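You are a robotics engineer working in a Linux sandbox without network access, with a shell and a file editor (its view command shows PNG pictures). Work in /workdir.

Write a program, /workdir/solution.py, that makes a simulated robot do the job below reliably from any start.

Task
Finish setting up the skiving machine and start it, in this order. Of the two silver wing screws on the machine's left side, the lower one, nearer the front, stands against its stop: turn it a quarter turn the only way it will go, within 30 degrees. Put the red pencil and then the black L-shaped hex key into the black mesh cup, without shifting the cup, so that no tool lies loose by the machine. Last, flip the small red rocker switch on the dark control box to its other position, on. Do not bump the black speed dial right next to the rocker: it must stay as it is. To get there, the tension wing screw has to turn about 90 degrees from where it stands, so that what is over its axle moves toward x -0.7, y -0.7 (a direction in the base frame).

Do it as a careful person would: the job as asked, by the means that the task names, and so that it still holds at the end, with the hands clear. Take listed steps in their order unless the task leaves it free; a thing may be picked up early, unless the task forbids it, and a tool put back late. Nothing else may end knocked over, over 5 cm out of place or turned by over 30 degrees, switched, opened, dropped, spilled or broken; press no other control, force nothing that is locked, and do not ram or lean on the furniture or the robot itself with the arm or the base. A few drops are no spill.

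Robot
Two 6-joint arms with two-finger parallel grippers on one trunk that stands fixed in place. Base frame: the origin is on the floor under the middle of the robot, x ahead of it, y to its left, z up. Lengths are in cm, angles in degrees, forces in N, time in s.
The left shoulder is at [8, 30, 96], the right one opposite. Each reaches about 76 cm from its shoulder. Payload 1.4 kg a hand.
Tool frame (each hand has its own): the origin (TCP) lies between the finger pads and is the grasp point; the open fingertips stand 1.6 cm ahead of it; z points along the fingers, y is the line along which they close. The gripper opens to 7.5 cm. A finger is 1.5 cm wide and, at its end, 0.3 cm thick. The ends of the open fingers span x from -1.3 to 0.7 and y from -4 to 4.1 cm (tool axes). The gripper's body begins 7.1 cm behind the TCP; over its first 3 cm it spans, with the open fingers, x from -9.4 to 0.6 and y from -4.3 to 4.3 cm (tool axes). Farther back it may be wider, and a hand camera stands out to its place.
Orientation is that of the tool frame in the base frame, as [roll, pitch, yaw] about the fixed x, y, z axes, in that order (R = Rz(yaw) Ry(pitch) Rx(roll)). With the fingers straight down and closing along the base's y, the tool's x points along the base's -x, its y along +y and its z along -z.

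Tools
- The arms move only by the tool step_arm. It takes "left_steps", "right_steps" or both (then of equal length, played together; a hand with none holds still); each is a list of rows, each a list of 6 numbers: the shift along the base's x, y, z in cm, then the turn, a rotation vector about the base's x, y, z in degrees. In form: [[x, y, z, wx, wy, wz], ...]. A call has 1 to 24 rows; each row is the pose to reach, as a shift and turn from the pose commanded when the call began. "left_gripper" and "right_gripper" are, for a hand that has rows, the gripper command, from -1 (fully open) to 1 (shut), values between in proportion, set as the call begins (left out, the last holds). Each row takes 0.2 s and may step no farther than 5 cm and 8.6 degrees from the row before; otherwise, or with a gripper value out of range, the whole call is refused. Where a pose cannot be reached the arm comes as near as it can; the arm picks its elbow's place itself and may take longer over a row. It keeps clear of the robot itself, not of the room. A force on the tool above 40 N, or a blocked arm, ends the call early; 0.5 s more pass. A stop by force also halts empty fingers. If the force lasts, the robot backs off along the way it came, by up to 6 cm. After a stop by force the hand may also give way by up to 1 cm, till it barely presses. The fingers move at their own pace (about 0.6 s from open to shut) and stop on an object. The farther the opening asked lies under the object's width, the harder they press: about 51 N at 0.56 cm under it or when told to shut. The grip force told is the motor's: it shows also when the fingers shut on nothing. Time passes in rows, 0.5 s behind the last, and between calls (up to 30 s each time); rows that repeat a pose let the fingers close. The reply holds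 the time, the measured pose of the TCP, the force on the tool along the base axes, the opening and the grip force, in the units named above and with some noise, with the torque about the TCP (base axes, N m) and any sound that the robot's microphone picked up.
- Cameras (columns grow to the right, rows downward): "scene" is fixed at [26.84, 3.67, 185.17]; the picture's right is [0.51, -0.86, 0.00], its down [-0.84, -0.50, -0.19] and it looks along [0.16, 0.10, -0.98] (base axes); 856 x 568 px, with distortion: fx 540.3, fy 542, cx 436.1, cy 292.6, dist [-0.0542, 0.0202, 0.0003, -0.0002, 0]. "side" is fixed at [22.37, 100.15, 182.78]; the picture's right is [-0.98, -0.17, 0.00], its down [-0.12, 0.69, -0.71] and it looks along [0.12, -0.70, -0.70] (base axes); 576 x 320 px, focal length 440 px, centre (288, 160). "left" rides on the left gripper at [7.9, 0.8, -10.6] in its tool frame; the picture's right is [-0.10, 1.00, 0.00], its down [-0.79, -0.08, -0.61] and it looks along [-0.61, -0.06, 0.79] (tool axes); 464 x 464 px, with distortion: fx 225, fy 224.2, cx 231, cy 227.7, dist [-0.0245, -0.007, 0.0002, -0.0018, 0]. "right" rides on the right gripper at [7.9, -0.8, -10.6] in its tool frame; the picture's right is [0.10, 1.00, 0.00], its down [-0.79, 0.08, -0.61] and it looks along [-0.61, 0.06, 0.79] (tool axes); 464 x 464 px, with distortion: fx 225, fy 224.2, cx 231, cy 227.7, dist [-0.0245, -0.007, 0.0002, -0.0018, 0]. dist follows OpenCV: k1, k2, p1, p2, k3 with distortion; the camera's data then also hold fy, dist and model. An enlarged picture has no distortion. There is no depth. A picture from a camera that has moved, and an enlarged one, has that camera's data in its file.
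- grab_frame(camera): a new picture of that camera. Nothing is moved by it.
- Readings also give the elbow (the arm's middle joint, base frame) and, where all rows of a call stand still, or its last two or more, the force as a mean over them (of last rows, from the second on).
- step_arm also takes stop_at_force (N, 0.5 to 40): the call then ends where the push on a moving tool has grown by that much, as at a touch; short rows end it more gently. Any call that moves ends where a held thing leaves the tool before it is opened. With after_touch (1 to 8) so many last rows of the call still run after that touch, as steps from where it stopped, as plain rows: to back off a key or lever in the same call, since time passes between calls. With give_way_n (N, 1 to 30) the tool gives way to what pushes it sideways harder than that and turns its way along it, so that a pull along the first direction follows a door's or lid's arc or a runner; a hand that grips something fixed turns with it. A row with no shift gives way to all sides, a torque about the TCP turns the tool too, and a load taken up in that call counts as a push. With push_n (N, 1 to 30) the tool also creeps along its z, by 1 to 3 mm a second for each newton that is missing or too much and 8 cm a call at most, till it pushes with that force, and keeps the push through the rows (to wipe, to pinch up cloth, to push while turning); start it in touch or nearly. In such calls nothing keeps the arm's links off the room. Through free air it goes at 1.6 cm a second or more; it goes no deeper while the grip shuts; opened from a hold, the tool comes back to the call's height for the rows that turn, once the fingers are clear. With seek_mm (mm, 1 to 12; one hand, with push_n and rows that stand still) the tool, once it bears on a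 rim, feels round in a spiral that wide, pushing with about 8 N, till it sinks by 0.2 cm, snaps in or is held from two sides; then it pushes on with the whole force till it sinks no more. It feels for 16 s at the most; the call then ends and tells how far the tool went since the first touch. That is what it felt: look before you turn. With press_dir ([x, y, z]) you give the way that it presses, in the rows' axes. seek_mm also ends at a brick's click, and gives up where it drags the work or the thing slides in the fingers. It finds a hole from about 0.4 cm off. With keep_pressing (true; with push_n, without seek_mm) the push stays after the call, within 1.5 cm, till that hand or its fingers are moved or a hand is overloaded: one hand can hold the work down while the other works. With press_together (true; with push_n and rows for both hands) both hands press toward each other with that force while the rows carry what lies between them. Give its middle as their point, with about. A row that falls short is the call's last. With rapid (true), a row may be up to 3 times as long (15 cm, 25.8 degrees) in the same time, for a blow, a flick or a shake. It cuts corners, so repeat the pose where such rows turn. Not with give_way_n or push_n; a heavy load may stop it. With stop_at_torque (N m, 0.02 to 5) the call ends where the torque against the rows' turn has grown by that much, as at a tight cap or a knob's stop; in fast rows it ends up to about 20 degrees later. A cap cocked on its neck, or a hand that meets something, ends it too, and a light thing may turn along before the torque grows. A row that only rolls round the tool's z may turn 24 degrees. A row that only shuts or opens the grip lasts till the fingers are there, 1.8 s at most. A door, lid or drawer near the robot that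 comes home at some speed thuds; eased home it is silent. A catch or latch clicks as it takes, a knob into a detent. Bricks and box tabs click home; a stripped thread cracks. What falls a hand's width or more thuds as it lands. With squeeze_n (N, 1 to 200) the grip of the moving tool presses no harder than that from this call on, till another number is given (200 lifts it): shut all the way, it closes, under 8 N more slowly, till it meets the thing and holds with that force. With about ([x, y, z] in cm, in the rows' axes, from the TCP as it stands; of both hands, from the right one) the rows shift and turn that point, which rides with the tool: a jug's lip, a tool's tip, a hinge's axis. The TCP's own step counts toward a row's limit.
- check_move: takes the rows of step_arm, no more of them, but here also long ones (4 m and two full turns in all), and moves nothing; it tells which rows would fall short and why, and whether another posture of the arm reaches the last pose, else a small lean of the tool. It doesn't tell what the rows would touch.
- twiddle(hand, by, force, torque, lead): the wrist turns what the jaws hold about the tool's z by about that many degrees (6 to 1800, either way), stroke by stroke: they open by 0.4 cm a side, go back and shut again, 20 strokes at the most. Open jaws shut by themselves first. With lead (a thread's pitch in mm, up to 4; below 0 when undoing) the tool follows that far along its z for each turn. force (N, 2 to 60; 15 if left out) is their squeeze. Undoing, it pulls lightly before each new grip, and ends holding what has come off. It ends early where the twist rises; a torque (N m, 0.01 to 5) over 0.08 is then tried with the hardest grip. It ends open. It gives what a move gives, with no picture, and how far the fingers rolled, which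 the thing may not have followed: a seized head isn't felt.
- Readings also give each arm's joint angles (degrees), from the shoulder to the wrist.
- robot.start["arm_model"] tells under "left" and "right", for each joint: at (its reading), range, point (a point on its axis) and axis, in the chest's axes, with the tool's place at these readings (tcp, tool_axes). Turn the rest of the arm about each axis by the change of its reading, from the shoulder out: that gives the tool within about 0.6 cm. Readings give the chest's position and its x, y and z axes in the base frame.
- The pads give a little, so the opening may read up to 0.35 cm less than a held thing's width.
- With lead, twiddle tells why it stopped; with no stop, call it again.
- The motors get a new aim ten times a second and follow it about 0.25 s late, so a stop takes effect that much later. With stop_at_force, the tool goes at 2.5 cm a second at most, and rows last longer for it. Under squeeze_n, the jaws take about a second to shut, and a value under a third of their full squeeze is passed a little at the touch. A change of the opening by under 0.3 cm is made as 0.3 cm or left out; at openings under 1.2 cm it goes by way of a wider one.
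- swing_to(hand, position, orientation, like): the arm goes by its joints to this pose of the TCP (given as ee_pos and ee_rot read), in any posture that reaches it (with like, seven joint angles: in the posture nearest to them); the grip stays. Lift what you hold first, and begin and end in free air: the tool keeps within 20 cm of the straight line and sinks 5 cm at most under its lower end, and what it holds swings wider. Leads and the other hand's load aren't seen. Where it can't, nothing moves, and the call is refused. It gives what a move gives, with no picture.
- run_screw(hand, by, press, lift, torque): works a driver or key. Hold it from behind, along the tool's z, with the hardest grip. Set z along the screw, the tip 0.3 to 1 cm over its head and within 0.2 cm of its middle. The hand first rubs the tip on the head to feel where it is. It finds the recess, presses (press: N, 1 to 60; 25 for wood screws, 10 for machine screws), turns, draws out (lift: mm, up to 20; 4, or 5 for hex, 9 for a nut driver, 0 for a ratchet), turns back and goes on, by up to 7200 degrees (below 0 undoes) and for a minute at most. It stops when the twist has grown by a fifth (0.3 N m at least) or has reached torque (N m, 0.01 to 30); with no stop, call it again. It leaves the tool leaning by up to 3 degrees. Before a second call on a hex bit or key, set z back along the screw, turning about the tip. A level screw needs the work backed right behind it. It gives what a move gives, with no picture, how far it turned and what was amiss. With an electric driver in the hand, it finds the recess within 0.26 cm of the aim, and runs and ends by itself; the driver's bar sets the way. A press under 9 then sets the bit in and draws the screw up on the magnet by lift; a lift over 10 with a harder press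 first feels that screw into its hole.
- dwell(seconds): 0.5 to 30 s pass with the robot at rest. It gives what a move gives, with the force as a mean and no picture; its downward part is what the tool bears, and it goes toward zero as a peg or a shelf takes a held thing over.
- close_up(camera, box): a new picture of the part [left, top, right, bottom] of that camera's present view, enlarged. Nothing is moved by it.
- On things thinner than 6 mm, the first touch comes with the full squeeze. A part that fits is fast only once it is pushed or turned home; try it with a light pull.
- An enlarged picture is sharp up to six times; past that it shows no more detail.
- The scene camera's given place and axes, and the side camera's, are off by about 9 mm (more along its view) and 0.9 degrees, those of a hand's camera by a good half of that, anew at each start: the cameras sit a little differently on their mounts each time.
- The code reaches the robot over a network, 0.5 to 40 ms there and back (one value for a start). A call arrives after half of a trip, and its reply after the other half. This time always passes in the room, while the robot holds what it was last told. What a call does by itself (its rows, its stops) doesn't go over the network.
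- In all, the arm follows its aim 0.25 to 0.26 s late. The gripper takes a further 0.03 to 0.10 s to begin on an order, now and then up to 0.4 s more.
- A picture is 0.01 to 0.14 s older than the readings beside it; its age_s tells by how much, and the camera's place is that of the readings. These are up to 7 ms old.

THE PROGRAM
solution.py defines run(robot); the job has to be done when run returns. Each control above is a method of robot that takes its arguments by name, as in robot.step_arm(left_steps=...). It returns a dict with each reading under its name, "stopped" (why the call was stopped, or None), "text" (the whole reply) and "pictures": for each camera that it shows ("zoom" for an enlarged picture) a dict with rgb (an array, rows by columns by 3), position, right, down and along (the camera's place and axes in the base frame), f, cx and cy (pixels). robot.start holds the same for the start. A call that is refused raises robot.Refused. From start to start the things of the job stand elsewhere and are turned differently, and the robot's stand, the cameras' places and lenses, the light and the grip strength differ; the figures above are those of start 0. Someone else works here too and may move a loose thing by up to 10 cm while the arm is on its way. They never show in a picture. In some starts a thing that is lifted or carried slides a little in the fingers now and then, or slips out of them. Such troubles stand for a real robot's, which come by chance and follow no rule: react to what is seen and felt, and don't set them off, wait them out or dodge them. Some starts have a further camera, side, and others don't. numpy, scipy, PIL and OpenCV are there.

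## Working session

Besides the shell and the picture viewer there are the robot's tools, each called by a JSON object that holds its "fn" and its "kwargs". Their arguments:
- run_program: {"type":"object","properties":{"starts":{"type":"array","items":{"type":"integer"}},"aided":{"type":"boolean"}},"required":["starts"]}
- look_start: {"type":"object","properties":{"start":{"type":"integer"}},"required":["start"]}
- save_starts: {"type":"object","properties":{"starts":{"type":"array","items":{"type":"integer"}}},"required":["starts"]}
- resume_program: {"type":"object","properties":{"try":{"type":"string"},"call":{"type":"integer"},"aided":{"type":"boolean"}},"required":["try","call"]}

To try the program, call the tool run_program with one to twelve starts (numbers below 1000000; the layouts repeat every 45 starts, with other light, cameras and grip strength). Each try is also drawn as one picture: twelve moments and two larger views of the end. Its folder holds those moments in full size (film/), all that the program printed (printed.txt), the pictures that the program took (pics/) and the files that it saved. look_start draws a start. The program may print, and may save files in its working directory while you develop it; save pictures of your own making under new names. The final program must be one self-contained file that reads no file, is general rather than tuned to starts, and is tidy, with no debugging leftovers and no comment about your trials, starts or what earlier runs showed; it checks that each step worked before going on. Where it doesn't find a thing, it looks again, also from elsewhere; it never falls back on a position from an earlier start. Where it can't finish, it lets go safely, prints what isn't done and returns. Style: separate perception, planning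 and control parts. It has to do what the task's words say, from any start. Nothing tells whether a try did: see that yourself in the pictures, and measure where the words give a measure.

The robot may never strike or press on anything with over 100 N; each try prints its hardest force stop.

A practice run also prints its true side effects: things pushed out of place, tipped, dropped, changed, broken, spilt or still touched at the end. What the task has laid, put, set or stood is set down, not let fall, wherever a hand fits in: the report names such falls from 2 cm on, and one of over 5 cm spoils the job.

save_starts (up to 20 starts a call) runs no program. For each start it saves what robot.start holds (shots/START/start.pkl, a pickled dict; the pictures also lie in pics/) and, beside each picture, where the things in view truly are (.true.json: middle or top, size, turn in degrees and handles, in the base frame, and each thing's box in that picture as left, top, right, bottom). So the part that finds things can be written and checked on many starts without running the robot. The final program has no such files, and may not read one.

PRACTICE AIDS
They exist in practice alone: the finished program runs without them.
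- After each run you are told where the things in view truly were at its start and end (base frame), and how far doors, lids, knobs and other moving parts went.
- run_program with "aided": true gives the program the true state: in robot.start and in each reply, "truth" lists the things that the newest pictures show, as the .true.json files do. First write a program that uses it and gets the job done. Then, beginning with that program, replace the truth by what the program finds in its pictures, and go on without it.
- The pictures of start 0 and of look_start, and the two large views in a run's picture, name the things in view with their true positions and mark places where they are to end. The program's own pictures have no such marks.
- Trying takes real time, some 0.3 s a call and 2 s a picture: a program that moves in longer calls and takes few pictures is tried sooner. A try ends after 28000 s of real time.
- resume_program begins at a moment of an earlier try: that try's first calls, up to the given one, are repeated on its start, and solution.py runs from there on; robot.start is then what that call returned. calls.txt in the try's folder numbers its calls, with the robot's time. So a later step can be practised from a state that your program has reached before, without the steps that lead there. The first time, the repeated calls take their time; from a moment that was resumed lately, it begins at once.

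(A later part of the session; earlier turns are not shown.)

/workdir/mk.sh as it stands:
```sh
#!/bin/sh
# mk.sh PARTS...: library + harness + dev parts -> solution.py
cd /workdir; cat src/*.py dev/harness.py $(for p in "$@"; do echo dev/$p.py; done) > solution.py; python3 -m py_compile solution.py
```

```bash
cd /workdir && ./mk.sh none && cat dev/harness.py | head -80 && cat dev/res.py
```

```text
import pickle,sys,time
LOG=[]; TRUTH={}
np.set_printoptions(precision=2,suppress=True,linewidth=200)
class Spy:
    "records everything"
    def __init__(s,robot):
        s.r=robot; s.start=robot.start; s.Refused=robot.Refused; s.tag=''; s.last=None; s.note(robot.start)
    def note(s,r):
        for t in r.get('truth') or []: TRUTH[t['name']]=t
    def __getattr__(s,name):
        f=getattr(s.r,name)
        def g(**kw):
            r=f(**kw); fr=sys._getframe(1); st=[]
            while fr: st.append(fr.f_code.co_name); fr=fr.f_back
            st=[n for n in st[::-1] if n!='g']
            e=dict(kind=name,tag=s.tag,kw=kw,r={k:v for k,v in r.items() if k!='pictures'},stack=st[st.index('run'):])
            if r.get('pictures'): e['pic']=list(r['pictures'].values())[0]; e['read']=s.last; s.note(r)
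            else: s.last=e['r']
            for l in r['text'].splitlines():
                if l.startswith('heard'): say(l)
            LOG.append(e); return r
        return g
_look=Arm.look
JOB=[]
def look(self,*a,**k):
    p=_look(self,*a,**k); J=JOB[0]
    LOG[-1].update(camera=self.camera,tool=self.pose,clear=np.packbits(p.clear),opening=self.opening,seen=dict(J.seen),machine=J.calibration and J.machine,
                   hold=tuple(J.hold) if len(self.load) else None); return p
Arm.look=look
_init=Job.__init__
def init(self,robot): _init(self,robot); JOB[:]=[self]
Job.__init__=init
_run=run
def run(robot):
    global RANDOM; RANDOM=np.random.default_rng(int(robot.start['pictures']['scene']['rgb'].sum()))
    try: (main if 'main' in globals() else _run)(Spy(robot))
    finally: pickle.dump(LOG,open('log.pkl','wb')); say('END cpu',round(time.process_time()),'t',LOG[-1]['r'].get('t'))
TRACE=open('trace.txt','w'); DEPTH=[0]
def say(*a): print(len(LOG),' '*DEPTH[0],*a,file=TRACE,flush=True)
def brief(v):
    if isinstance(v,np.ndarray) and v.shape==(4,4): return f'<{origin(v).round(1)} {heading(v[:3,0]):.0f}>'
    if isinstance(v,np.ndarray): return str(v.round(1))
    if isinstance(v,Arm): return v.hand[0].upper()
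    if isinstance(v,Fit): return f'{v.found}/{v.share:.2f}'
    if hasattr(v,'name'): return v.name
    if isinstance(v,(tuple,list)): return '('+' '.join(map(brief,v))+')'
    if isinstance(v,(float,np.floating)): return f'{v:.2f}'
    return str(v)[:30]
def traced(cls,name,extra=None,enter=False,first=2):
    f=getattr(cls,name)
    def g(self,*a,**k):
        if enter: say('>',name,*map(brief,a))
        DEPTH[0]+=1; n=len(DEBUG)
        try: r=f(self,*a,**k)
        except Failure as x: say('!!',name,x); raise
        finally: DEPTH[0]-=1
        if extra or not enter: say(name,*(() if enter else map(brief,a[:first])),'=',brief(r),extra(self,a,r,n) if extra else '')
        return r
    setattr(cls,name,g)
def tr(name):
    t=TRUTH.get({'cup':'pen pot','control box':'skiver switch','screw':'tension wing screw'}.get(name,name))
    return t and (f"T{t['centre']} {t['now']}" if 'now' in t else f"T{t['centre']} {t.get('yaw')} {t.get('tilt')} {t.get('foot_top_z') if name!='cup' else ''}")
def armstate(A): return f"{brief(A.pose)} aim-{(origin(A.aim)-origin(A.pose)).round(1)} w{A.opening} F{A.reading('force')}"
traced(Job,'spot',lambda s,a,r,n:f'{brief(DEBUG[n:])} {tr(a[1].name)}')
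traced(Job,'look_into_cup',lambda s,a,r,n:f"{brief([d for d in DEBUG[n:] if not isinstance(d,Fit)])} {brief(s.in_cup and origin(s.in_cup[0].pose))} {tr('pencil')} {tr('cup')}")
traced(Job,'look_at_wings',lambda s,a,r,n:f"{brief(DEBUG[n:])} {tr('screw')}")
traced(Job,'look_at_rocker',lambda s,a,r,n:f"{brief(DEBUG[-1])} {tr('control box')}")
traced(Job,'measure_load',lambda s,a,r,n:f'{"SAG" if s.hold.sag>4 else ""} {brief(DEBUG[n:])} {tr(a[1].name)} {armstate(a[0])}')
traced(Job,'plan_stroke'); traced(Job,'plan_handling',first=1); traced(Job,'come_down',lambda s,a,r,n:armstate(a[0]))
traced(Job,'lower_into_cup',lambda s,a,r,n:f"{brief([d for d in DEBUG[n:] if isinstance(d[0],Fit)])} {tr(a[1].name)} {tr('cup')}")
traced(Job,'plan_press',lambda s,a,r,n:r and f'dip {np.degrees(np.arcsin(-r.pose[2,2])):.0f}')
for n in ('ratchet','pick_up','insert','lay_down','put_away','recover','press_rocker'): traced(Job,n,enter=True)
_play=Arm.send
def play(self,*a,**k):
    try: r=_play(self,*a,**k)
    except Setback as x:
        if 'changed by as much' not in str(x): say('STOP',x,armstate(self))
        raise
import glob,re,sys
for d in sorted(glob.glob(f'/workdir/runs/{sys.argv[1]}_start*')):
    T=open(d+'/trace.txt').read().splitlines()
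    ev=[re.sub(r' +',' ',l)[:int(sys.argv[2]) if len(sys.argv)>2 else 90] for l in T if re.search(r'STOP|setback|no face|look_into_cup.*= False|lower_into.*= False|thud|rocker = (None|-9)|!! (lay|recover|put|press|rat)',l)]
    print('==',d.split('/')[-1],T[-1].split('END')[-1],'wings',sum('look_at_wings' in l for l in T),'picks',sum('> pick_up' in l for l in T),'misses',sum('= None (' in l for l in T),'press',[re.search(r'press (\d+)',l)[1] for l in T if re.search(r' press \d+ = True',l)])
    for l in ev: print('   ',l)
```

{"fn": "run_program", "kwargs": {"starts": [84,90,91,92,93,94,95,96,97,98,99,100], "aided": true}}

```text
start 84: the program ran to its end; ended at 604 s after 312 calls; force stops 0; side effects: none; picture: runs/043_start84/film.png
truly, at the start (base frame, cm): tension wing screw middle [75.9, 9.5, 83.3], turned to -180.0 degrees (shut -180.0, open 180.0); pencil middle [34.0, 9.5, 78.4], turned -18.0 degrees; pen pot middle [35.3, -20.7, 82.9], turned -84.0 degrees; hex key middle [19.4, -8.0, 78.2], turned 69.0 degrees; skiver switch middle [53.2, -37.3, 83.1], turned to 9.0 degrees (shut 9.0, open -9.0); speed dial middle [53.0, -42.4, 83.4], turned to -45.0 degrees (shut -45.0, open 45.0); brown leather middle [46.4, 22.8, 78.4], turned to -0.0 degrees (shut 0.0, open 80.0); tan leather pocket middle [49.5, 23.0, 78.4], turned -86.0 degrees; brown leather middle [52.5, 23.2, 78.4], turned to -0.0 degrees (shut 0.0, open 80.0); chestnut leather offcut middle [55.0, -22.2, 78.1], turned -140.0 degrees; brown leather middle [56.5, 23.9, 78.4], turned to -0.0 degrees (shut 0.0, open 80.0); chestnut leather pocket middle [59.5, 23.5, 78.4], turned -97.0 degrees; chestnut trial strip middle [51.0, 12.5, 78.1], turned -94.0 degrees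; brown leather middle [62.5, 23.1, 78.4], turned to -0.0 degrees (shut 0.0, open 80.0); gridded work mat middle [59.5, 43.5, 78.1], turned -90.0 degrees; spindle feed knob middle [60.8, -15.5, 80.8], turned to 0.0 degrees (shut -180.0, open 180.0)
truly, at the end (base frame, cm): tension wing screw middle [75.9, 9.5, 83.3], turned to -78.7 degrees (shut -180.0, open 180.0); pencil middle [34.6, -19.3, 85.5], turned -78.0 degrees; pen pot middle [35.3, -20.7, 82.9], turned -84.0 degrees; hex key middle [34.6, -20.7, 82.2], turned -55.0 degrees; skiver switch middle [53.2, -37.3, 83.1], turned to -9.0 degrees (shut 9.0, open -9.0); speed dial middle [53.0, -42.4, 83.4], turned to -45.0 degrees (shut -45.0, open 45.0)
truly, parts that move: tension wing screw turns from -180 (shut) to 180 (open) degrees: -180 at the start, -180 to -78.7 on the way, -78.7 at the end; skiver switch turns from 9 (shut) to -9 (open) degrees: 9 at the start, -9 to 9 on the way, -9 at the end; speed dial turns from -45 (shut) to 45 (open) degrees: -45 at the start, -45 to -45 on the way, -45 at the end; brown leather turns from 0 (shut) to 80 (open) degrees: -0 at the start, -0 to -0 on the way, -0 at the end; brown leather turns from 0 (shut) to 80 (open) degrees: -0 at the start, -0 to -0 on the way, -0 at the end; brown leather turns from 0 (shut) to 80 (open) degrees: -0 at the start, -0 to -0 on the way, -0 at the end; brown leather turns from 0 (shut) to 80 (open) degrees: -0 at the start, -0 to -0 on the way, -0 at the end; spindle feed knob turns from -180 (shut) to 180 (open) degrees: 0 at the start, 0 to 0 on the way, 0 at the end
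All done.

start 90: the program ran to its end; ended at 417 s after 221 calls; force stops 0; side effects: none; picture: runs/043_start90/film.png
truly, at the start (base frame, cm): tension wing screw middle [57.5, 49.8, 83.3], turned to -180.0 degrees (shut -180.0, open 180.0); pencil middle [30.2, 19.0, 78.4], turned -52.0 degrees; pen pot middle [58.3, -9.8, 82.9], turned 157.0 degrees; hex key middle [38.7, 3.9, 78.2], turned 4.0 degrees; skiver switch middle [74.6, 0.6, 83.1], turned to 9.0 degrees (shut 9.0, open -9.0); speed dial middle [78.1, -3.1, 83.4], turned to -45.0 degrees (shut -45.0, open 45.0); chestnut trial strip middle [37.8, 34.3, 78.1], turned -49.0 degrees; tan leather offcut middle [42.9, 25.9, 78.1], turned -15.0 degrees; roller tilt knob middle [48.5, 37.6, 82.9], turned to 0.0 degrees (shut -180.0, open 180.0); brown leather middle [53.6, 35.3, 87.9], turned to 0.6 degrees (shut 0.0, open 80.0); small knurled knob middle [54.2, 33.5, 83.9], turned to 0.0 degrees (shut -180.0, open 180.0); tan leather pocket middle [55.6, 37.3, 89.2], turned -45.0 degrees; tan leather pocket middle [29.3, 40.7, 78.4], turned -41.0 degrees; brown leather middle [27.3, 38.3, 78.4], turned to -0.0 degrees (shut 0.0, open 80.0); brown leather middle [31.3, 42.9, 78.4], turned to -0.0 degrees (shut 0.0, open 80.0); brown leather middle [57.5, 39.2, 90.4], turned to -0.5 degrees (shut 0.0, open 80.0)
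truly, at the end (base frame, cm): tension wing screw middle [57.5, 49.8, 83.3], turned to -94.9 degrees (shut -180.0, open 180.0); pencil middle [58.6, -11.4, 85.6], turned -89.0 degrees; pen pot middle [58.3, -9.8, 82.9], turned 157.0 degrees; hex key middle [58.8, -8.7, 82.9], turned -176.0 degrees; skiver switch middle [74.6, 0.7, 83.1], turned to -8.9 degrees (shut 9.0, open -9.0); speed dial middle [78.1, -3.1, 83.4], turned to -45.0 degrees (shut -45.0, open 45.0); foot lift lever middle [57.7, 37.5, 103.7], turned to -0.0 degrees (shut 0.0, open 60.0); thickness dial middle [65.8, 40.0, 108.0], turned to 0.0 degrees (shut -60.0, open 120.0); tan leather pocket middle [55.6, 37.3, 89.2], turned -45.0 degrees; brown leather middle [53.6, 35.3, 87.9], turned to 0.6 degrees (shut 0.0, open 80.0); brown leather middle [57.5, 39.2, 90.4], turned to -0.5 degrees (shut 0.0, open 80.0); presser foot middle [62.5, 38.1, 95.3], slid to 0.06 (shut 0.0, open 0.8); roller tilt knob middle [48.5, 37.6, 82.9], turned to 0.0 degrees (shut -180.0, open 180.0); tan leather pocket middle [29.3, 40.7, 78.4], turned -41.0 degrees; brown leather middle [31.3, 42.9, 78.4], turned to -0.0 degrees (shut 0.0, open 80.0); emery roller middle [61.0, 37.7, 88.7], turned to 1367.6 degrees (shut 0.0, open 360.0)
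truly, parts that move: tension wing screw turns from -180 (shut) to 180 (open) degrees: -180 at the start, -180 to -94.9 on the way, -94.9 at the end; skiver switch turns from 9 (shut) to -9 (open) degrees: 9 at the start, -8.9 to 9 on the way, -8.9 at the end; speed dial turns from -45 (shut) to 45 (open) degrees: -45 at the start, -45 to -45 on the way, -45 at the end; roller tilt knob turns from -180 (shut) to 180 (open) degrees: 0 at the start, 0 to 0 on the way, 0 at the end; brown leather turns from 0 (shut) to 80 (open) degrees: 0.6 at the start, 0.6 to 0.6 on the way, 0.6 at the end; small knurled knob turns from -180 (shut) to 180 (open) degrees: 0 at the start, 0 to 0 on the way, 0 at the end; brown leather turns from 0 (shut) to 80 (open) degrees: -0 at the start, -0 to -0 on the way, -0 at the end; brown leather turns from 0 (shut) to 80 (open) degrees: -0 at the start, -0 to -0 on the way, -0 at the end
All done.

start 91: the program ran to its end; ended at 513 s after 273 calls; force stops 0; side effects: none; picture: runs/043_start91/film.png
truly, at the start (base frame, cm): tension wing screw middle [75.9, 14.5, 83.3], turned to -180.0 degrees (shut -180.0, open 180.0); pencil middle [26.2, 15.5, 78.4], turned -24.0 degrees; pen pot middle [33.7, -24.2, 82.9], turned -158.0 degrees; hex key middle [20.3, 0.9, 78.2], turned -101.0 degrees; skiver switch middle [53.2, -32.3, 83.1], turned to 9.0 degrees (shut 9.0, open -9.0); speed dial middle [53.0, -37.4, 83.4], turned to -45.0 degrees (shut -45.0, open 45.0); brown leather middle [46.4, 27.8, 78.4], turned to -0.0 degrees (shut 0.0, open 80.0); tan leather pocket middle [49.5, 28.0, 78.4], turned -86.0 degrees; chestnut leather offcut middle [45.3, -20.0, 78.1], turned -140.0 degrees; brown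 leather middle [52.5, 28.2, 78.4], turned to -0.0 degrees (shut 0.0, open 80.0); brown leather middle [56.5, 28.9, 78.4], turned to -0.0 degrees (shut 0.0, open 80.0); chestnut trial strip middle [51.0, 17.5, 78.1], turned -94.0 degrees; chestnut leather pocket middle [59.5, 28.5, 78.4], turned -97.0 degrees; tan leather offcut middle [43.8, 8.0, 78.1], turned -60.0 degrees; brown leather middle [62.5, 28.1, 78.4], turned to -0.0 degrees (shut 0.0, open 80.0); roller tilt knob middle [60.9, 12.3, 82.9], turned to 0.0 degrees (shut -180.0, open 180.0)
truly, at the end (base frame, cm): tension wing screw middle [75.9, 14.5, 83.3], turned to -83.9 degrees (shut -180.0, open 180.0); pencil middle [32.3, -22.9, 85.7], turned 102.0 degrees; pen pot middle [33.7, -24.2, 82.9], turned -158.0 degrees; hex key middle [33.6, -23.2, 82.8], turned -12.0 degrees; skiver switch middle [53.2, -32.3, 83.1], turned to -9.0 degrees (shut 9.0, open -9.0); speed dial middle [53.0, -37.4, 83.4], turned to -45.0 degrees (shut -45.0, open 45.0); brown leather middle [46.4, 27.8, 78.4], turned to -0.0 degrees (shut 0.0, open 80.0); burnishing wheel middle [63.0, -50.8, 87.5], turned to 0.0 degrees (shut 0.0, open 360.0)
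truly, parts that move: tension wing screw turns from -180 (shut) to 180 (open) degrees: -180 at the start, -180 to -83.9 on the way, -83.9 at the end; skiver switch turns from 9 (shut) to -9 (open) degrees: 9 at the start, -9 to 9 on the way, -9 at the end; speed dial turns from -45 (shut) to 45 (open) degrees: -45 at the start, -45 to -45 on the way, -45 at the end; brown leather turns from 0 (shut) to 80 (open) degrees: -0 at the start, -0 to -0 on the way, -0 at the end; brown leather turns from 0 (shut) to 80 (open) degrees: -0 at the start, -0 to -0 on the way, -0 at the end; brown leather turns from 0 (shut) to 80 (open) degrees: -0 at the start, -0 to -0 on the way, -0 at the end; brown leather turns from 0 (shut) to 80 (open) degrees: -0 at the start, -0 to -0 on the way, -0 at the end; roller tilt knob turns from -180 (shut) to 180 (open) degrees: 0 at the start, 0 to 0 on the way, 0 at the end
All done.

start 92: the program ran to its end; ended at 473 s after 259 calls; force stops 1, the hardest at 40 N; side effects: none; picture: runs/043_start92/film.png
truly, at the start (base frame, cm): tension wing screw middle [57.5, 49.8, 83.3], turned to -180.0 degrees (shut -180.0, open 180.0); pencil middle [33.2, 12.4, 78.4], turned 62.0 degrees; pen pot middle [57.6, -7.0, 82.9], turned -134.0 degrees; hex key middle [40.7, -4.4, 78.2], turned -157.0 degrees; skiver switch middle [74.6, 0.6, 83.1], turned to 9.0 degrees (shut 9.0, open -9.0); speed dial middle [78.1, -3.1, 83.4], turned to -45.0 degrees (shut -45.0, open 45.0); tan back panel middle [27.1, 61.7, 78.4], turned -43.0 degrees; gridded work mat middle [21.9, 62.2, 78.1], turned -45.0 degrees; black leather middle [38.0, 63.5, 78.4], turned to 0.0 degrees (shut 0.0, open 80.0); chestnut leather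 pocket middle [36.1, 48.1, 78.4], turned -52.0 degrees; brown leather middle [33.6, 46.2, 78.4], turned to -0.0 degrees (shut 0.0, open 80.0); black leather strap middle [34.3, 67.5, 78.4], turned 43.0 degrees; brown leather middle [38.4, 49.9, 78.4], turned to -0.0 degrees (shut 0.0, open 80.0); brown leather middle [41.7, 52.3, 78.4], turned to 0.0 degrees (shut 0.0, open 80.0); brown leather middle [31.3, 42.9, 78.4], turned to -0.0 degrees (shut 0.0, open 80.0); black leather middle [30.5, 71.6, 78.4], turned to -0.0 degrees (shut 0.0, open 80.0)
truly, at the end (base frame, cm): tension wing screw middle [57.5, 49.8, 83.3], turned to -94.8 degrees (shut -180.0, open 180.0); pencil middle [57.6, -8.5, 85.5], turned 80.0 degrees; pen pot middle [57.6, -6.9, 82.9], turned -134.0 degrees; hex key middle [58.3, -6.1, 82.8], turned 170.0 degrees; skiver switch middle [74.6, 0.7, 83.1], turned to -9.0 degrees (shut 9.0, open -9.0); speed dial middle [78.1, -3.1, 83.4], turned to -45.0 degrees (shut -45.0, open 45.0); foot lift lever middle [57.7, 37.5, 103.7], turned to -0.0 degrees (shut 0.0, open 60.0); thickness dial middle [65.8, 40.0, 108.0], turned to 0.0 degrees (shut -60.0, open 120.0); tan leather pocket middle [55.6, 37.3, 89.2], turned -45.0 degrees; brown leather middle [53.6, 35.3, 87.9], turned to 0.6 degrees (shut 0.0, open 80.0); brown leather middle [57.5, 39.2, 90.4], turned to -0.5 degrees (shut 0.0, open 80.0); presser foot middle [62.5, 38.1, 95.3], slid to 0.06 (shut 0.0, open 0.8); roller tilt knob middle [48.5, 37.6, 82.9], turned to 0.0 degrees (shut -180.0, open 180.0); brown leather middle [31.4, 42.9, 78.4], turned to -0.0 degrees (shut 0.0, open 80.0); tan leather pocket middle [29.4, 40.7, 78.4], turned -41.0 degrees; brown leather middle [33.7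, 46.2, 78.4], turned to 0.0 degrees (shut 0.0, open 80.0)
truly, parts that move: tension wing screw turns from -180 (shut) to 180 (open) degrees: -180 at the start, -180 to -94.8 on the way, -94.8 at the end; skiver switch turns from 9 (shut) to -9 (open) degrees: 9 at the start, -9 to 9 on the way, -9 at the end; speed dial turns from -45 (shut) to 45 (open) degrees: -45 at the start, -45 to -45 on the way, -45 at the end; black leather turns from 0 (shut) to 80 (open) degrees: 0 at the start, 0 to 0 on the way, 0 at the end; brown leather turns from 0 (shut) to 80 (open) degrees: -0 at the start, -0 to -0 on the way, -0 at the end; brown leather turns from 0 (shut) to 80 (open) degrees: -0 at the start, -0 to -0 on the way, -0 at the end; brown leather turns from 0 (shut) to 80 (open) degrees: 0 at the start, 0 to 0 on the way, 0 at the end; brown leather turns from 0 (shut) to 80 (open) degrees: -0 at the start, -0 to -0 on the way, -0 at the end
All done.

start 93: the program ran to its end; ended at 459 s after 245 calls; force stops 0; side effects: none; picture: runs/043_start93/film.png
truly, at the start (base frame, cm): tension wing screw middle [75.9, 14.5, 83.3], turned to -180.0 degrees (shut -180.0, open 180.0); pencil middle [36.5, 12.6, 78.4], turned 80.0 degrees; pen pot middle [46.4, -26.7, 82.9], turned -143.0 degrees; hex key middle [25.2, -13.9, 78.2], turned 94.0 degrees; skiver switch middle [53.2, -32.3, 83.1], turned to 9.0 degrees (shut 9.0, open -9.0); speed dial middle [53.0, -37.4, 83.4], turned to -45.0 degrees (shut -45.0, open 45.0); brown leather middle [46.4, 27.8, 78.4], turned to -0.0 degrees (shut 0.0, open 80.0); tan leather pocket middle [49.5, 28.0, 78.4], turned -86.0 degrees; brown leather middle [52.5, 28.2, 78.4], turned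 to -0.0 degrees (shut 0.0, open 80.0); brown leather middle [56.5, 28.9, 78.4], turned to -0.0 degrees (shut 0.0, open 80.0); chestnut trial strip middle [51.0, 17.5, 78.1], turned -94.0 degrees; chestnut leather pocket middle [59.5, 28.5, 78.4], turned -97.0 degrees; chestnut leather offcut middle [58.1, -20.0, 78.1], turned -140.0 degrees; brown leather middle [62.5, 28.1, 78.4], turned to -0.0 degrees (shut 0.0, open 80.0); roller tilt knob middle [60.9, 12.3, 82.9], turned to 0.0 degrees (shut -180.0, open 180.0); brown leather middle [66.5, 27.5, 78.4], turned to 0.0 degrees (shut 0.0, open 80.0)
truly, at the end (base frame, cm): tension wing screw middle [75.9, 14.5, 83.3], turned to -82.7 degrees (shut -180.0, open 180.0); pencil middle [45.1, -25.4, 85.6], turned 109.0 degrees; pen pot middle [46.4, -26.6, 82.9], turned -143.0 degrees; hex key middle [46.0, -26.9, 82.1], turned -25.0 degrees; skiver switch middle [53.2, -32.3, 83.1], turned to -9.0 degrees (shut 9.0, open -9.0); speed dial middle [53.0, -37.4, 83.4], turned to -45.0 degrees (shut -45.0, open 45.0); brown leather middle [46.6, 27.7, 78.4], turned to -0.0 degrees (shut 0.0, open 80.0)
truly, parts that move: tension wing screw turns from -180 (shut) to 180 (open) degrees: -180 at the start, -180 to -82.7 on the way, -82.7 at the end; skiver switch turns from 9 (shut) to -9 (open) degrees: 9 at the start, -9 to 9 on the way, -9 at the end; speed dial turns from -45 (shut) to 45 (open) degrees: -45 at the start, -45 to -45 on the way, -45 at the end; brown leather turns from 0 (shut) to 80 (open) degrees: -0 at the start, -0 to -0 on the way, -0 at the end; brown leather turns from 0 (shut) to 80 (open) degrees: -0 at the start, -0 to -0 on the way, -0 at the end; brown leather turns from 0 (shut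) to 80 (open) degrees: -0 at the start, -0 to -0 on the way, -0 at the end; brown leather turns from 0 (shut) to 80 (open) degrees: -0 at the start, -0 to -0 on the way, -0 at the end; roller tilt knob turns from -180 (shut) to 180 (open) degrees: 0 at the start, 0 to 0 on the way, 0 at the end
All done.

start 94: the program ran to its end; ended at 575 s after 301 calls; force stops 0; side effects: none; picture: runs/043_start94/film.png
truly, at the start (base frame, cm): tension wing screw middle [75.9, 14.5, 83.3], turned to -180.0 degrees (shut -180.0, open 180.0); pencil middle [28.5, 15.3, 78.4], turned -128.0 degrees; pen pot middle [32.0, -12.1, 82.9], turned -1.0 degrees; hex key middle [21.9, -0.6, 78.2], turned 14.0 degrees; skiver switch middle [53.2, -32.3, 83.1], turned to 9.0 degrees (shut 9.0, open -9.0); speed dial middle [53.0, -37.4, 83.4], turned to -45.0 degrees (shut -45.0, open 45.0); brown leather middle [46.4, 27.8, 78.4], turned to -0.0 degrees (shut 0.0, open 80.0); tan leather pocket middle [49.5, 28.0, 78.4], turned -86.0 degrees; brown leather middle [52.5, 28.2, 78.4], turned to -0.0 degrees (shut 0.0, open 80.0); chestnut leather offcut middle [48.4, -20.0, 78.1], turned -140.0 degrees; brown leather middle [56.5, 28.9, 78.4], turned to -0.0 degrees (shut 0.0, open 80.0); chestnut trial strip middle [51.0, 17.5, 78.1], turned -94.0 degrees; chestnut leather pocket middle [59.5, 28.5, 78.4], turned -97.0 degrees; brown leather middle [62.5, 28.1, 78.4], turned to -0.0 degrees (shut 0.0, open 80.0); tan leather offcut middle [46.9, 8.0, 78.1], turned -60.0 degrees; roller tilt knob middle [60.9, 12.3, 82.9], turned to 0.0 degrees (shut -180.0, open 180.0)
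truly, at the end (base frame, cm): tension wing screw middle [75.9, 14.5, 83.3], turned to -82.2 degrees (shut -180.0, open 180.0); pencil middle [31.1, -10.7, 85.5], turned -84.0 degrees; pen pot middle [32.0, -12.1, 82.9], turned -1.0 degrees; hex key middle [32.9, -11.0, 83.2], turned -46.0 degrees; skiver switch middle [53.2, -32.3, 83.1], turned to -9.0 degrees (shut 9.0, open -9.0); speed dial middle [53.0, -37.4, 83.4], turned to -45.0 degrees (shut -45.0, open 45.0); burnishing wheel middle [63.0, -50.8, 87.5], turned to 0.0 degrees (shut 0.0, open 360.0)
truly, parts that move: tension wing screw turns from -180 (shut) to 180 (open) degrees: -180 at the start, -180 to -82.2 on the way, -82.2 at the end; skiver switch turns from 9 (shut) to -9 (open) degrees: 9 at the start, -9 to 9 on the way, -9 at the end; speed dial turns from -45 (shut) to 45 (open) degrees: -45 at the start, -45 to -45 on the way, -45 at the end; brown leather turns from 0 (shut) to 80 (open) degrees: -0 at the start, -0 to -0 on the way, -0 at the end; brown leather turns from 0 (shut) to 80 (open) degrees: -0 at the start, -0 to -0 on the way, -0 at the end; brown leather turns from 0 (shut) to 80 (open) degrees: -0 at the start, -0 to -0 on the way, -0 at the end; brown leather turns from 0 (shut) to 80 (open) degrees: -0 at the start, -0 to -0 on the way, -0 at the end; roller tilt knob turns from -180 (shut) to 180 (open) degrees: 0 at the start, 0 to 0 on the way, 0 at the end
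All done.

start 95: the program ran to its end; ended at 431 s after 225 calls; force stops 0; side effects: none; picture: runs/043_start95/film.png
truly, at the start (base frame, cm): tension wing screw middle [57.5, 56.9, 83.3], turned to -180.0 degrees (shut -180.0, open 180.0); pencil middle [22.3, 21.8, 78.4], turned -151.0 degrees; pen pot middle [48.5, -0.4, 82.9], turned 120.0 degrees; hex key middle [32.0, 5.3, 78.2], turned -141.0 degrees; skiver switch middle [74.6, 7.7, 83.1], turned to 9.0 degrees (shut 9.0, open -9.0); speed dial middle [78.1, 4.0, 83.4], turned to -45.0 degrees (shut -45.0, open 45.0); tan back panel middle [27.1, 68.8, 78.4], turned -43.0 degrees; brown leather middle [33.6, 53.3, 78.4], turned to -0.0 degrees (shut 0.0, open 80.0); gridded work mat middle [21.9, 69.3, 78.1], turned -45.0 degrees; brown leather middle [31.3, 50.0, 78.4], turned to -0.0 degrees (shut 0.0, open 80.0); chestnut leather pocket middle [36.1, 55.2, 78.4], turned -52.0 degrees; tan leather pocket middle [29.3, 47.7, 78.4], turned -41.0 degrees; brown leather middle [38.4, 57.0, 78.4], turned to -0.0 degrees (shut 0.0, open 80.0); brown leather middle [27.3, 45.4, 78.4], turned to -0.0 degrees (shut 0.0, open 80.0); brown leather middle [41.7, 59.4, 78.4], turned to 0.0 degrees (shut 0.0, open 80.0); black leather middle [38.0, 70.6, 78.4], turned to 0.0 degrees (shut 0.0, open 80.0)
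truly, at the end (base frame, cm): tension wing screw middle [57.5, 56.9, 83.3], turned to -94.5 degrees (shut -180.0, open 180.0); pencil middle [48.8, -2.1, 85.5], turned 78.0 degrees; pen pot middle [48.5, -0.4, 82.9], turned 120.0 degrees; hex key middle [48.6, -0.1, 82.1], turned 148.0 degrees; skiver switch middle [74.6, 7.7, 83.1], turned to -9.0 degrees (shut 9.0, open -9.0); speed dial middle [78.1, 4.0, 83.4], turned to -45.0 degrees (shut -45.0, open 45.0); foot lift lever middle [57.7, 44.5, 103.7], turned to -0.0 degrees (shut 0.0, open 60.0); thickness dial middle [65.8, 47.1, 108.0], turned to 0.0 degrees (shut -60.0, open 120.0); brown leather middle [53.6, 42.4, 87.9], turned to 0.6 degrees (shut 0.0, open 80.0); tan leather pocket middle [55.6, 44.4, 89.2], turned -45.0 degrees; presser foot middle [62.5, 45.1, 95.3], slid to 0.06 (shut 0.0, open 0.8); brown leather middle [57.5, 46.3, 90.4], turned to -0.5 degrees (shut 0.0, open 80.0); roller tilt knob middle [48.5, 44.7, 82.9], turned to 0.0 degrees (shut -180.0, open 180.0); small knurled knob middle [54.2, 40.6, 83.9], turned to 0.0 degrees (shut -180.0, open 180.0); emery roller middle [61.0, 44.8, 88.7], turned to 947.9 degrees (shut 0.0, open 360.0); chestnut trial strip middle [37.8, 41.4, 78.1], turned -49.0 degrees
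truly, parts that move: tension wing screw turns from -180 (shut) to 180 (open) degrees: -180 at the start, -180 to -94.5 on the way, -94.5 at the end; skiver switch turns from 9 (shut) to -9 (open) degrees: 9 at the start, -9 to 9 on the way, -9 at the end; speed dial turns from -45 (shut) to 45 (open) degrees: -45 at the start, -45 to -45 on the way, -45 at the end; brown leather turns from 0 (shut) to 80 (open) degrees: -0 at the start, -0 to -0 on the way, -0 at the end; brown leather turns from 0 (shut) to 80 (open) degrees: -0 at the start, -0 to -0 on the way, -0 at the end; brown leather turns from 0 (shut) to 80 (open) degrees: -0 at the start, -0 to -0 on the way, -0 at the end; brown leather turns from 0 (shut) to 80 (open) degrees: -0 at the start, -0 to -0 on the way, -0 at the end; brown leather turns from 0 (shut) to 80 (open) degrees: 0 at the start, 0 to 0 on the way, 0 at the end
All done.

start 96: the program ran to its end; ended at 608 s after 320 calls; force stops 0; side effects: none; picture: runs/043_start96/film.png
truly, at the start (base frame, cm): tension wing screw middle [75.9, 14.5, 83.3], turned to -180.0 degrees (shut -180.0, open 180.0); pencil middle [34.1, 13.8, 78.4], turned 8.0 degrees; pen pot middle [41.9, -7.5, 82.9], turned -8.0 degrees; hex key middle [26.3, -7.3, 78.2], turned 3.0 degrees; skiver switch middle [53.2, -32.3, 83.1], turned to 9.0 degrees (shut 9.0, open -9.0); speed dial middle [53.0, -37.4, 83.4], turned to -45.0 degrees (shut -45.0, open 45.0); brown leather middle [46.4, 27.8, 78.4], turned to -0.0 degrees (shut 0.0, open 80.0); tan leather pocket middle [49.5, 28.0, 78.4], turned -86.0 degrees; brown leather middle [52.5, 28.2, 78.4], turned to -0.0 degrees (shut 0.0, open 80.0); chestnut leather offcut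 middle [50.2, -20.0, 78.1], turned -140.0 degrees; brown leather middle [56.5, 28.9, 78.4], turned to -0.0 degrees (shut 0.0, open 80.0); chestnut trial strip middle [51.0, 17.5, 78.1], turned -94.0 degrees; chestnut leather pocket middle [59.5, 28.5, 78.4], turned -97.0 degrees; brown leather middle [62.5, 28.1, 78.4], turned to -0.0 degrees (shut 0.0, open 80.0); tan leather offcut middle [48.7, 8.0, 78.1], turned -60.0 degrees; roller tilt knob middle [60.9, 12.3, 82.9], turned to 0.0 degrees (shut -180.0, open 180.0)
truly, at the end (base frame, cm): tension wing screw middle [75.9, 14.5, 83.3], turned to -89.1 degrees (shut -180.0, open 180.0); pencil middle [41.8, -5.9, 85.6], turned 89.0 degrees; pen pot middle [41.9, -7.5, 82.9], turned -8.0 degrees; hex key middle [42.1, -6.0, 83.0], turned -47.0 degrees; skiver switch middle [53.2, -32.3, 83.1], turned to -9.0 degrees (shut 9.0, open -9.0); speed dial middle [53.0, -37.4, 83.4], turned to -45.0 degrees (shut -45.0, open 45.0); burnishing wheel middle [63.0, -50.8, 87.5], turned to 0.0 degrees (shut 0.0, open 360.0)
truly, parts that move: tension wing screw turns from -180 (shut) to 180 (open) degrees: -180 at the start, -180 to -89.1 on the way, -89.1 at the end; skiver switch turns from 9 (shut) to -9 (open) degrees: 9 at the start, -9 to 9 on the way, -9 at the end; speed dial turns from -45 (shut) to 45 (open) degrees: -45 at the start, -45 to -45 on the way, -45 at the end; brown leather turns from 0 (shut) to 80 (open) degrees: -0 at the start, -0 to -0 on the way, -0 at the end; brown leather turns from 0 (shut) to 80 (open) degrees: -0 at the start, -0 to -0 on the way, -0 at the end; brown leather turns from 0 (shut) to 80 (open) degrees: -0 at the start, -0 to -0 on the way, -0 at the end; brown leather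 turns from 0 (shut) to 80 (open) degrees: -0 at the start, -0 to -0 on the way, -0 at the end; roller tilt knob turns from -180 (shut) to 180 (open) degrees: 0 at the start, 0 to 0 on the way, 0 at the end
All done.

start 97: the program ran to its end; ended at 520 s after 272 calls; force stops 0; side effects: none; picture: runs/043_start97/film.png
truly, at the start (base frame, cm): tension wing screw middle [75.9, 14.5, 83.3], turned to -180.0 degrees (shut -180.0, open 180.0); pencil middle [31.5, 16.7, 78.4], turned -84.0 degrees; pen pot middle [33.5, -10.0, 82.9], turned -37.0 degrees; hex key middle [22.3, 0.2, 78.2], turned 20.0 degrees; skiver switch middle [53.2, -32.3, 83.1], turned to 9.0 degrees (shut 9.0, open -9.0); speed dial middle [53.0, -37.4, 83.4], turned to -45.0 degrees (shut -45.0, open 45.0); brown leather middle [46.4, 27.8, 78.4], turned to -0.0 degrees (shut 0.0, open 80.0); tan leather pocket middle [49.5, 28.0, 78.4], turned -86.0 degrees; chestnut leather offcut middle [45.7, -20.0, 78.1], turned -140.0 degrees; brown leather middle [52.5, 28.2, 78.4], turned to -0.0 degrees (shut 0.0, open 80.0); brown leather middle [56.5, 28.9, 78.4], turned to -0.0 degrees (shut 0.0, open 80.0); chestnut trial strip middle [51.0, 17.5, 78.1], turned -94.0 degrees; chestnut leather pocket middle [59.5, 28.5, 78.4], turned -97.0 degrees; brown leather middle [62.5, 28.1, 78.4], turned to -0.0 degrees (shut 0.0, open 80.0); tan leather offcut middle [44.2, 8.0, 78.1], turned -60.0 degrees; roller tilt knob middle [60.9, 12.3, 82.9], turned to 0.0 degrees (shut -180.0, open 180.0)
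truly, at the end (base frame, cm): tension wing screw middle [75.9, 14.5, 83.3], turned to -94.6 degrees (shut -180.0, open 180.0); pencil middle [32.1, -8.9, 85.6], turned -66.0 degrees; pen pot middle [33.5, -10.0, 82.9], turned -37.0 degrees; hex key middle [32.7, -8.9, 82.9], turned -16.0 degrees; skiver switch middle [53.2, -32.3, 83.1], turned to -9.0 degrees (shut 9.0, open -9.0); speed dial middle [53.0, -37.4, 83.4], turned to -45.0 degrees (shut -45.0, open 45.0); brown leather middle [46.5, 27.8, 78.4], turned to 0.0 degrees (shut 0.0, open 80.0); burnishing wheel middle [63.0, -50.8, 87.5], turned to 0.0 degrees (shut 0.0, open 360.0)
truly, parts that move: tension wing screw turns from -180 (shut) to 180 (open) degrees: -180 at the start, -180 to -94.6 on the way, -94.6 at the end; skiver switch turns from 9 (shut) to -9 (open) degrees: 9 at the start, -9 to 9 on the way, -9 at the end; speed dial turns from -45 (shut) to 45 (open) degrees: -45 at the start, -45 to -45 on the way, -45 at the end; brown leather turns from 0 (shut) to 80 (open) degrees: -0 at the start, -0 to -0 on the way, 0 at the end; brown leather turns from 0 (shut) to 80 (open) degrees: -0 at the start, -0 to -0 on the way, 0 at the end; brown leather turns from 0 (shut) to 80 (open) degrees: -0 at the start, -0 to -0 on the way, -0 at the end; brown leather turns from 0 (shut) to 80 (open) degrees: -0 at the start, -0 to -0 on the way, -0 at the end; roller tilt knob turns from -180 (shut) to 180 (open) degrees: 0 at the start, 0 to 0 on the way, 0 at the end
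All done.

start 98: the program ran to its end; ended at 540 s after 293 calls; force stops 0; side effects: none; picture: runs/043_start98/film.png
truly, at the start (base frame, cm): tension wing screw middle [75.9, 9.5, 83.3], turned to -180.0 degrees (shut -180.0, open 180.0); pencil middle [44.4, -12.9, 78.4], turned -19.0 degrees; pen pot middle [44.4, -35.7, 82.9], turned 41.0 degrees; hex key middle [22.4, -19.7, 78.2], turned -44.0 degrees; skiver switch middle [53.2, -37.3, 83.1], turned to 9.0 degrees (shut 9.0, open -9.0); speed dial middle [53.0, -42.4, 83.4], turned to -45.0 degrees (shut -45.0, open 45.0); brown leather middle [46.4, 22.8, 78.4], turned to -0.0 degrees (shut 0.0, open 80.0); tan leather pocket middle [49.5, 23.0, 78.4], turned -86.0 degrees; brown leather middle [52.5, 23.2, 78.4], turned to -0.0 degrees (shut 0.0, open 80.0); brown leather middle [56.5, 23.9, 78.4], turned to -0.0 degrees (shut 0.0, open 80.0); chestnut leather pocket middle [59.5, 23.5, 78.4], turned -97.0 degrees; chestnut trial strip middle [51.0, 12.5, 78.1], turned -94.0 degrees; brown leather middle [62.5, 23.1, 78.4], turned to -0.0 degrees (shut 0.0, open 80.0); gridded work mat middle [59.5, 43.5, 78.1], turned -90.0 degrees; chestnut leather offcut middle [55.0, -31.8, 78.1], turned -142.0 degrees; tan back panel middle [62.8, 39.5, 78.4], turned -88.0 degrees
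truly, at the end (base frame, cm): tension wing screw middle [75.9, 9.5, 83.3], turned to -92.1 degrees (shut -180.0, open 180.0); pencil middle [42.9, -35.8, 85.4], turned 9.0 degrees; pen pot middle [44.4, -35.7, 82.9], turned 41.0 degrees; hex key middle [44.8, -35.5, 82.1], turned -85.0 degrees; skiver switch middle [53.2, -37.3, 83.1], turned to -9.0 degrees (shut 9.0, open -9.0); speed dial middle [53.0, -42.4, 83.4], turned to -45.0 degrees (shut -45.0, open 45.0)
truly, parts that move: tension wing screw turns from -180 (shut) to 180 (open) degrees: -180 at the start, -180 to -92.1 on the way, -92.1 at the end; skiver switch turns from 9 (shut) to -9 (open) degrees: 9 at the start, -9 to 9 on the way, -9 at the end; speed dial turns from -45 (shut) to 45 (open) degrees: -45 at the start, -45 to -45 on the way, -45 at the end; brown leather turns from 0 (shut) to 80 (open) degrees: -0 at the start, -0 to -0 on the way, -0 at the end; brown leather turns from 0 (shut) to 80 (open) degrees: -0 at the start, -0 to -0 on the way, -0 at the end; brown leather turns from 0 (shut) to 80 (open) degrees: -0 at the start, -0 to -0 on the way, -0 at the end; brown leather turns from 0 (shut) to 80 (open) degrees: -0 at the start, -0 to -0 on the way, -0 at the end; spindle feed knob turns from -180 (shut) to 180 (open) degrees: 0 at the start, 0 to 0 on the way, 0 at the end
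All done.

start 99: the program ran to its end; ended at 552 s after 291 calls; force stops 0; side effects: none; picture: runs/043_start99/film.png
truly, at the start (base frame, cm): tension wing screw middle [75.9, 14.5, 83.3], turned to -180.0 degrees (shut -180.0, open 180.0); pencil middle [31.7, 13.0, 78.4], turned -48.0 degrees; pen pot middle [34.2, -27.9, 82.9], turned -61.0 degrees; hex key middle [21.6, -3.8, 78.2], turned -90.0 degrees; skiver switch middle [53.2, -32.3, 83.1], turned to 9.0 degrees (shut 9.0, open -9.0); speed dial middle [53.0, -37.4, 83.4], turned to -45.0 degrees (shut -45.0, open 45.0); brown leather middle [46.4, 27.8, 78.4], turned to -0.0 degrees (shut 0.0, open 80.0); tan leather pocket middle [49.5, 28.0, 78.4], turned -86.0 degrees; chestnut leather offcut middle [45.5, -20.0, 78.1], turned -140.0 degrees; brown leather middle [52.5, 28.2, 78.4], turned to -0.0 degrees (shut 0.0, open 80.0); brown leather middle [56.5, 28.9, 78.4], turned to -0.0 degrees (shut 0.0, open 80.0); chestnut trial strip middle [51.0, 17.5, 78.1], turned -94.0 degrees; chestnut leather pocket middle [59.5, 28.5, 78.4], turned -97.0 degrees; tan leather offcut middle [44.0, 8.0, 78.1], turned -60.0 degrees; brown leather middle [62.5, 28.1, 78.4], turned to -0.0 degrees (shut 0.0, open 80.0); roller tilt knob middle [60.9, 12.3, 82.9], turned to 0.0 degrees (shut -180.0, open 180.0)
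truly, at the end (base frame, cm): tension wing screw middle [75.9, 14.5, 83.3], turned to -81.5 degrees (shut -180.0, open 180.0); pencil middle [33.9, -26.1, 85.6], turned 79.0 degrees; pen pot middle [34.2, -27.8, 82.9], turned -61.0 degrees; hex key middle [33.3, -28.6, 82.5], turned -18.0 degrees; skiver switch middle [53.2, -32.3, 83.1], turned to -9.0 degrees (shut 9.0, open -9.0); speed dial middle [53.0, -37.4, 83.4], turned to -45.0 degrees (shut -45.0, open 45.0); burnishing wheel middle [63.0, -50.8, 87.5], turned to 0.0 degrees (shut 0.0, open 360.0); brown leather middle [46.5, 27.8, 78.4], turned to -0.0 degrees (shut 0.0, open 80.0)
truly, parts that move: tension wing screw turns from -180 (shut) to 180 (open) degrees: -180 at the start, -180 to -81.5 on the way, -81.5 at the end; skiver switch turns from 9 (shut) to -9 (open) degrees: 9 at the start, -9 to 9 on the way, -9 at the end; speed dial turns from -45 (shut) to 45 (open) degrees: -45 at the start, -45 to -45 on the way, -45 at the end; brown leather turns from 0 (shut) to 80 (open) degrees: -0 at the start, -0 to -0 on the way, -0 at the end; brown leather turns from 0 (shut) to 80 (open) degrees: -0 at the start, -0 to -0 on the way, -0 at the end; brown leather turns from 0 (shut) to 80 (open) degrees: -0 at the start, -0 to -0 on the way, -0 at the end; brown leather turns from 0 (shut) to 80 (open) degrees: -0 at the start, -0 to -0 on the way, -0 at the end; roller tilt knob turns from -180 (shut) to 180 (open) degrees: 0 at the start, 0 to 0 on the way, 0 at the end
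All done.

start 100: the program ran to its end; ended at 547 s after 299 calls; force stops 0; side effects: none; picture: runs/043_start100/film.png
truly, at the start (base frame, cm): tension wing screw middle [75.9, 14.5, 83.3], turned to -180.0 degrees (shut -180.0, open 180.0); pencil middle [31.1, 8.9, 78.4], turned -93.0 degrees; pen pot middle [33.6, -22.8, 82.9], turned -65.0 degrees; hex key middle [21.7, -0.3, 78.2], turned 39.0 degrees; skiver switch middle [53.2, -32.3, 83.1], turned to 9.0 degrees (shut 9.0, open -9.0); speed dial middle [53.0, -37.4, 83.4], turned to -45.0 degrees (shut -45.0, open 45.0); brown leather middle [46.4, 27.8, 78.4], turned to -0.0 degrees (shut 0.0, open 80.0); tan leather pocket middle [49.5, 28.0, 78.4], turned -86.0 degrees; brown leather middle [52.5, 28.2, 78.4], turned to -0.0 degrees (shut 0.0, open 80.0); chestnut leather offcut middle [47.4, -20.0, 78.1], turned -140.0 degrees; brown leather middle [56.5, 28.9, 78.4], turned to -0.0 degrees (shut 0.0, open 80.0); chestnut trial strip middle [51.0, 17.5, 78.1], turned -94.0 degrees; chestnut leather pocket middle [59.5, 28.5, 78.4], turned -97.0 degrees; brown leather middle [62.5, 28.1, 78.4], turned to -0.0 degrees (shut 0.0, open 80.0); tan leather offcut middle [45.9, 8.0, 78.1], turned -60.0 degrees; roller tilt knob middle [60.9, 12.3, 82.9], turned to 0.0 degrees (shut -180.0, open 180.0)
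truly, at the end (base frame, cm): tension wing screw middle [75.9, 14.5, 83.3], turned to -87.6 degrees (shut -180.0, open 180.0); pencil middle [33.9, -21.2, 85.5], turned -88.0 degrees; pen pot middle [33.6, -22.8, 82.9], turned -65.0 degrees; hex key middle [33.6, -23.0, 82.1], turned -171.0 degrees; skiver switch middle [53.2, -32.3, 83.1], turned to -9.0 degrees (shut 9.0, open -9.0); speed dial middle [53.0, -37.4, 83.4], turned to -45.0 degrees (shut -45.0, open 45.0); brown leather middle [46.4, 27.8, 78.4], turned to -0.0 degrees (shut 0.0, open 80.0); burnishing wheel middle [63.0, -50.8, 87.5], turned to 0.0 degrees (shut 0.0, open 360.0); tan leather pocket middle [49.5, 28.0, 78.4], turned -86.0 degrees
truly, parts that move: tension wing screw turns from -180 (shut) to 180 (open) degrees: -180 at the start, -180 to -87.6 on the way, -87.6 at the end; skiver switch turns from 9 (shut) to -9 (open) degrees: 9 at the start, -9 to 9 on the way, -9 at the end; speed dial turns from -45 (shut) to 45 (open) degrees: -45 at the start, -45 to -45 on the way, -45 at the end; brown leather turns from 0 (shut) to 80 (open) degrees: -0 at the start, -0 to -0 on the way, -0 at the end; brown leather turns from 0 (shut) to 80 (open) degrees: -0 at the start, -0 to -0 on the way, -0 at the end; brown leather turns from 0 (shut) to 80 (open) degrees: -0 at the start, -0 to -0 on the way, -0 at the end; brown leather turns from 0 (shut) to 80 (open) degrees: -0 at the start, -0 to -0 on the way, -0 at the end; roller tilt knob turns from -180 (shut) to 180 (open) degrees: 0 at the start, 0 to 0 on the way, 0 at the end
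All done.
```

```bash
cd /workdir && python3 dev/res.py 043 160
```

```text
== 043_start100  cpu 74 t 547.4 wings 2 picks 4 misses 0 press ['3']
    218 STOP stopped in row 13 (right hand): the held thing left the tool; the commanded pose is now the measured one <[33.4 -3.8 89. ] 139> aim-[0. 0. 0.] w0.0 F[0
    219 setback the hex key is not between the fingers
== 043_start84  cpu 72 t 603.9 wings 3 picks 3 misses 0 press ['3']
    41 !! ratchet the fingers are not on the collar
== 043_start90  cpu 40 t 416.7 wings 2 picks 2 misses 0 press ['7']
== 043_start91  cpu 66 t 512.8 wings 2 picks 3 misses 0 press ['3']
== 043_start92  cpu 46 t 473.4 wings 2 picks 3 misses 0 press []
    246 STOP stopped in row 13 (left hand): the force on the tool passed its limit at 40 N (the readings are from after the stop); the commanded pose is now the mea
    246 !! press stopped in row 13 (left hand): the force on the tool passed its limit at 40 N (the readings are from after the stop); the commanded pose is now the
    248 !! press_rocker stopped in row 13 (left hand): the force on the tool passed its limit at 40 N (the readings are from after the stop); the commanded pose is 
== 043_start93  cpu 58 t 458.8 wings 2 picks 2 misses 1 press ['3']
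    139 lower_into_cup L pencil = False ((10/0.42 [ 0.1 0. -0.1])) T[46.7, -26.6, 91.7] 83.0 96 [83.2, 100.3] T[46.4, -26.7, 82.9] -143.0 0 
== 043_start94  cpu 74 t 575.5 wings 2 picks 4 misses 2 press ['3']
    215 setback the hex key is not where it was
== 043_start95  cpu 39 t 431.0 wings 2 picks 2 misses 0 press ['3']
== 043_start96  cpu 81 t 608.3 wings 3 picks 4 misses 1 press ['3']
    41 !! ratchet the fingers are not on the collar
    241 setback the hex key is not where it was
== 043_start97  cpu 67 t 520.1 wings 2 picks 3 misses 0 press ['5']
== 043_start98  cpu 69 t 540.5 wings 2 picks 4 misses 0 press ['3']
    175 STOP stopped in row 8 (right hand): the held thing left the tool; the commanded pose is now the measured one <[ 23.9 -22.7 91. ] 138> aim-[0. 0. 0.] w0.0 F[
    176 setback the hex key is not between the fingers
== 043_start99  cpu 71 t 552.1 wings 2 picks 4 misses 0 press ['3']
    119 setback the pencil is not where it was
```

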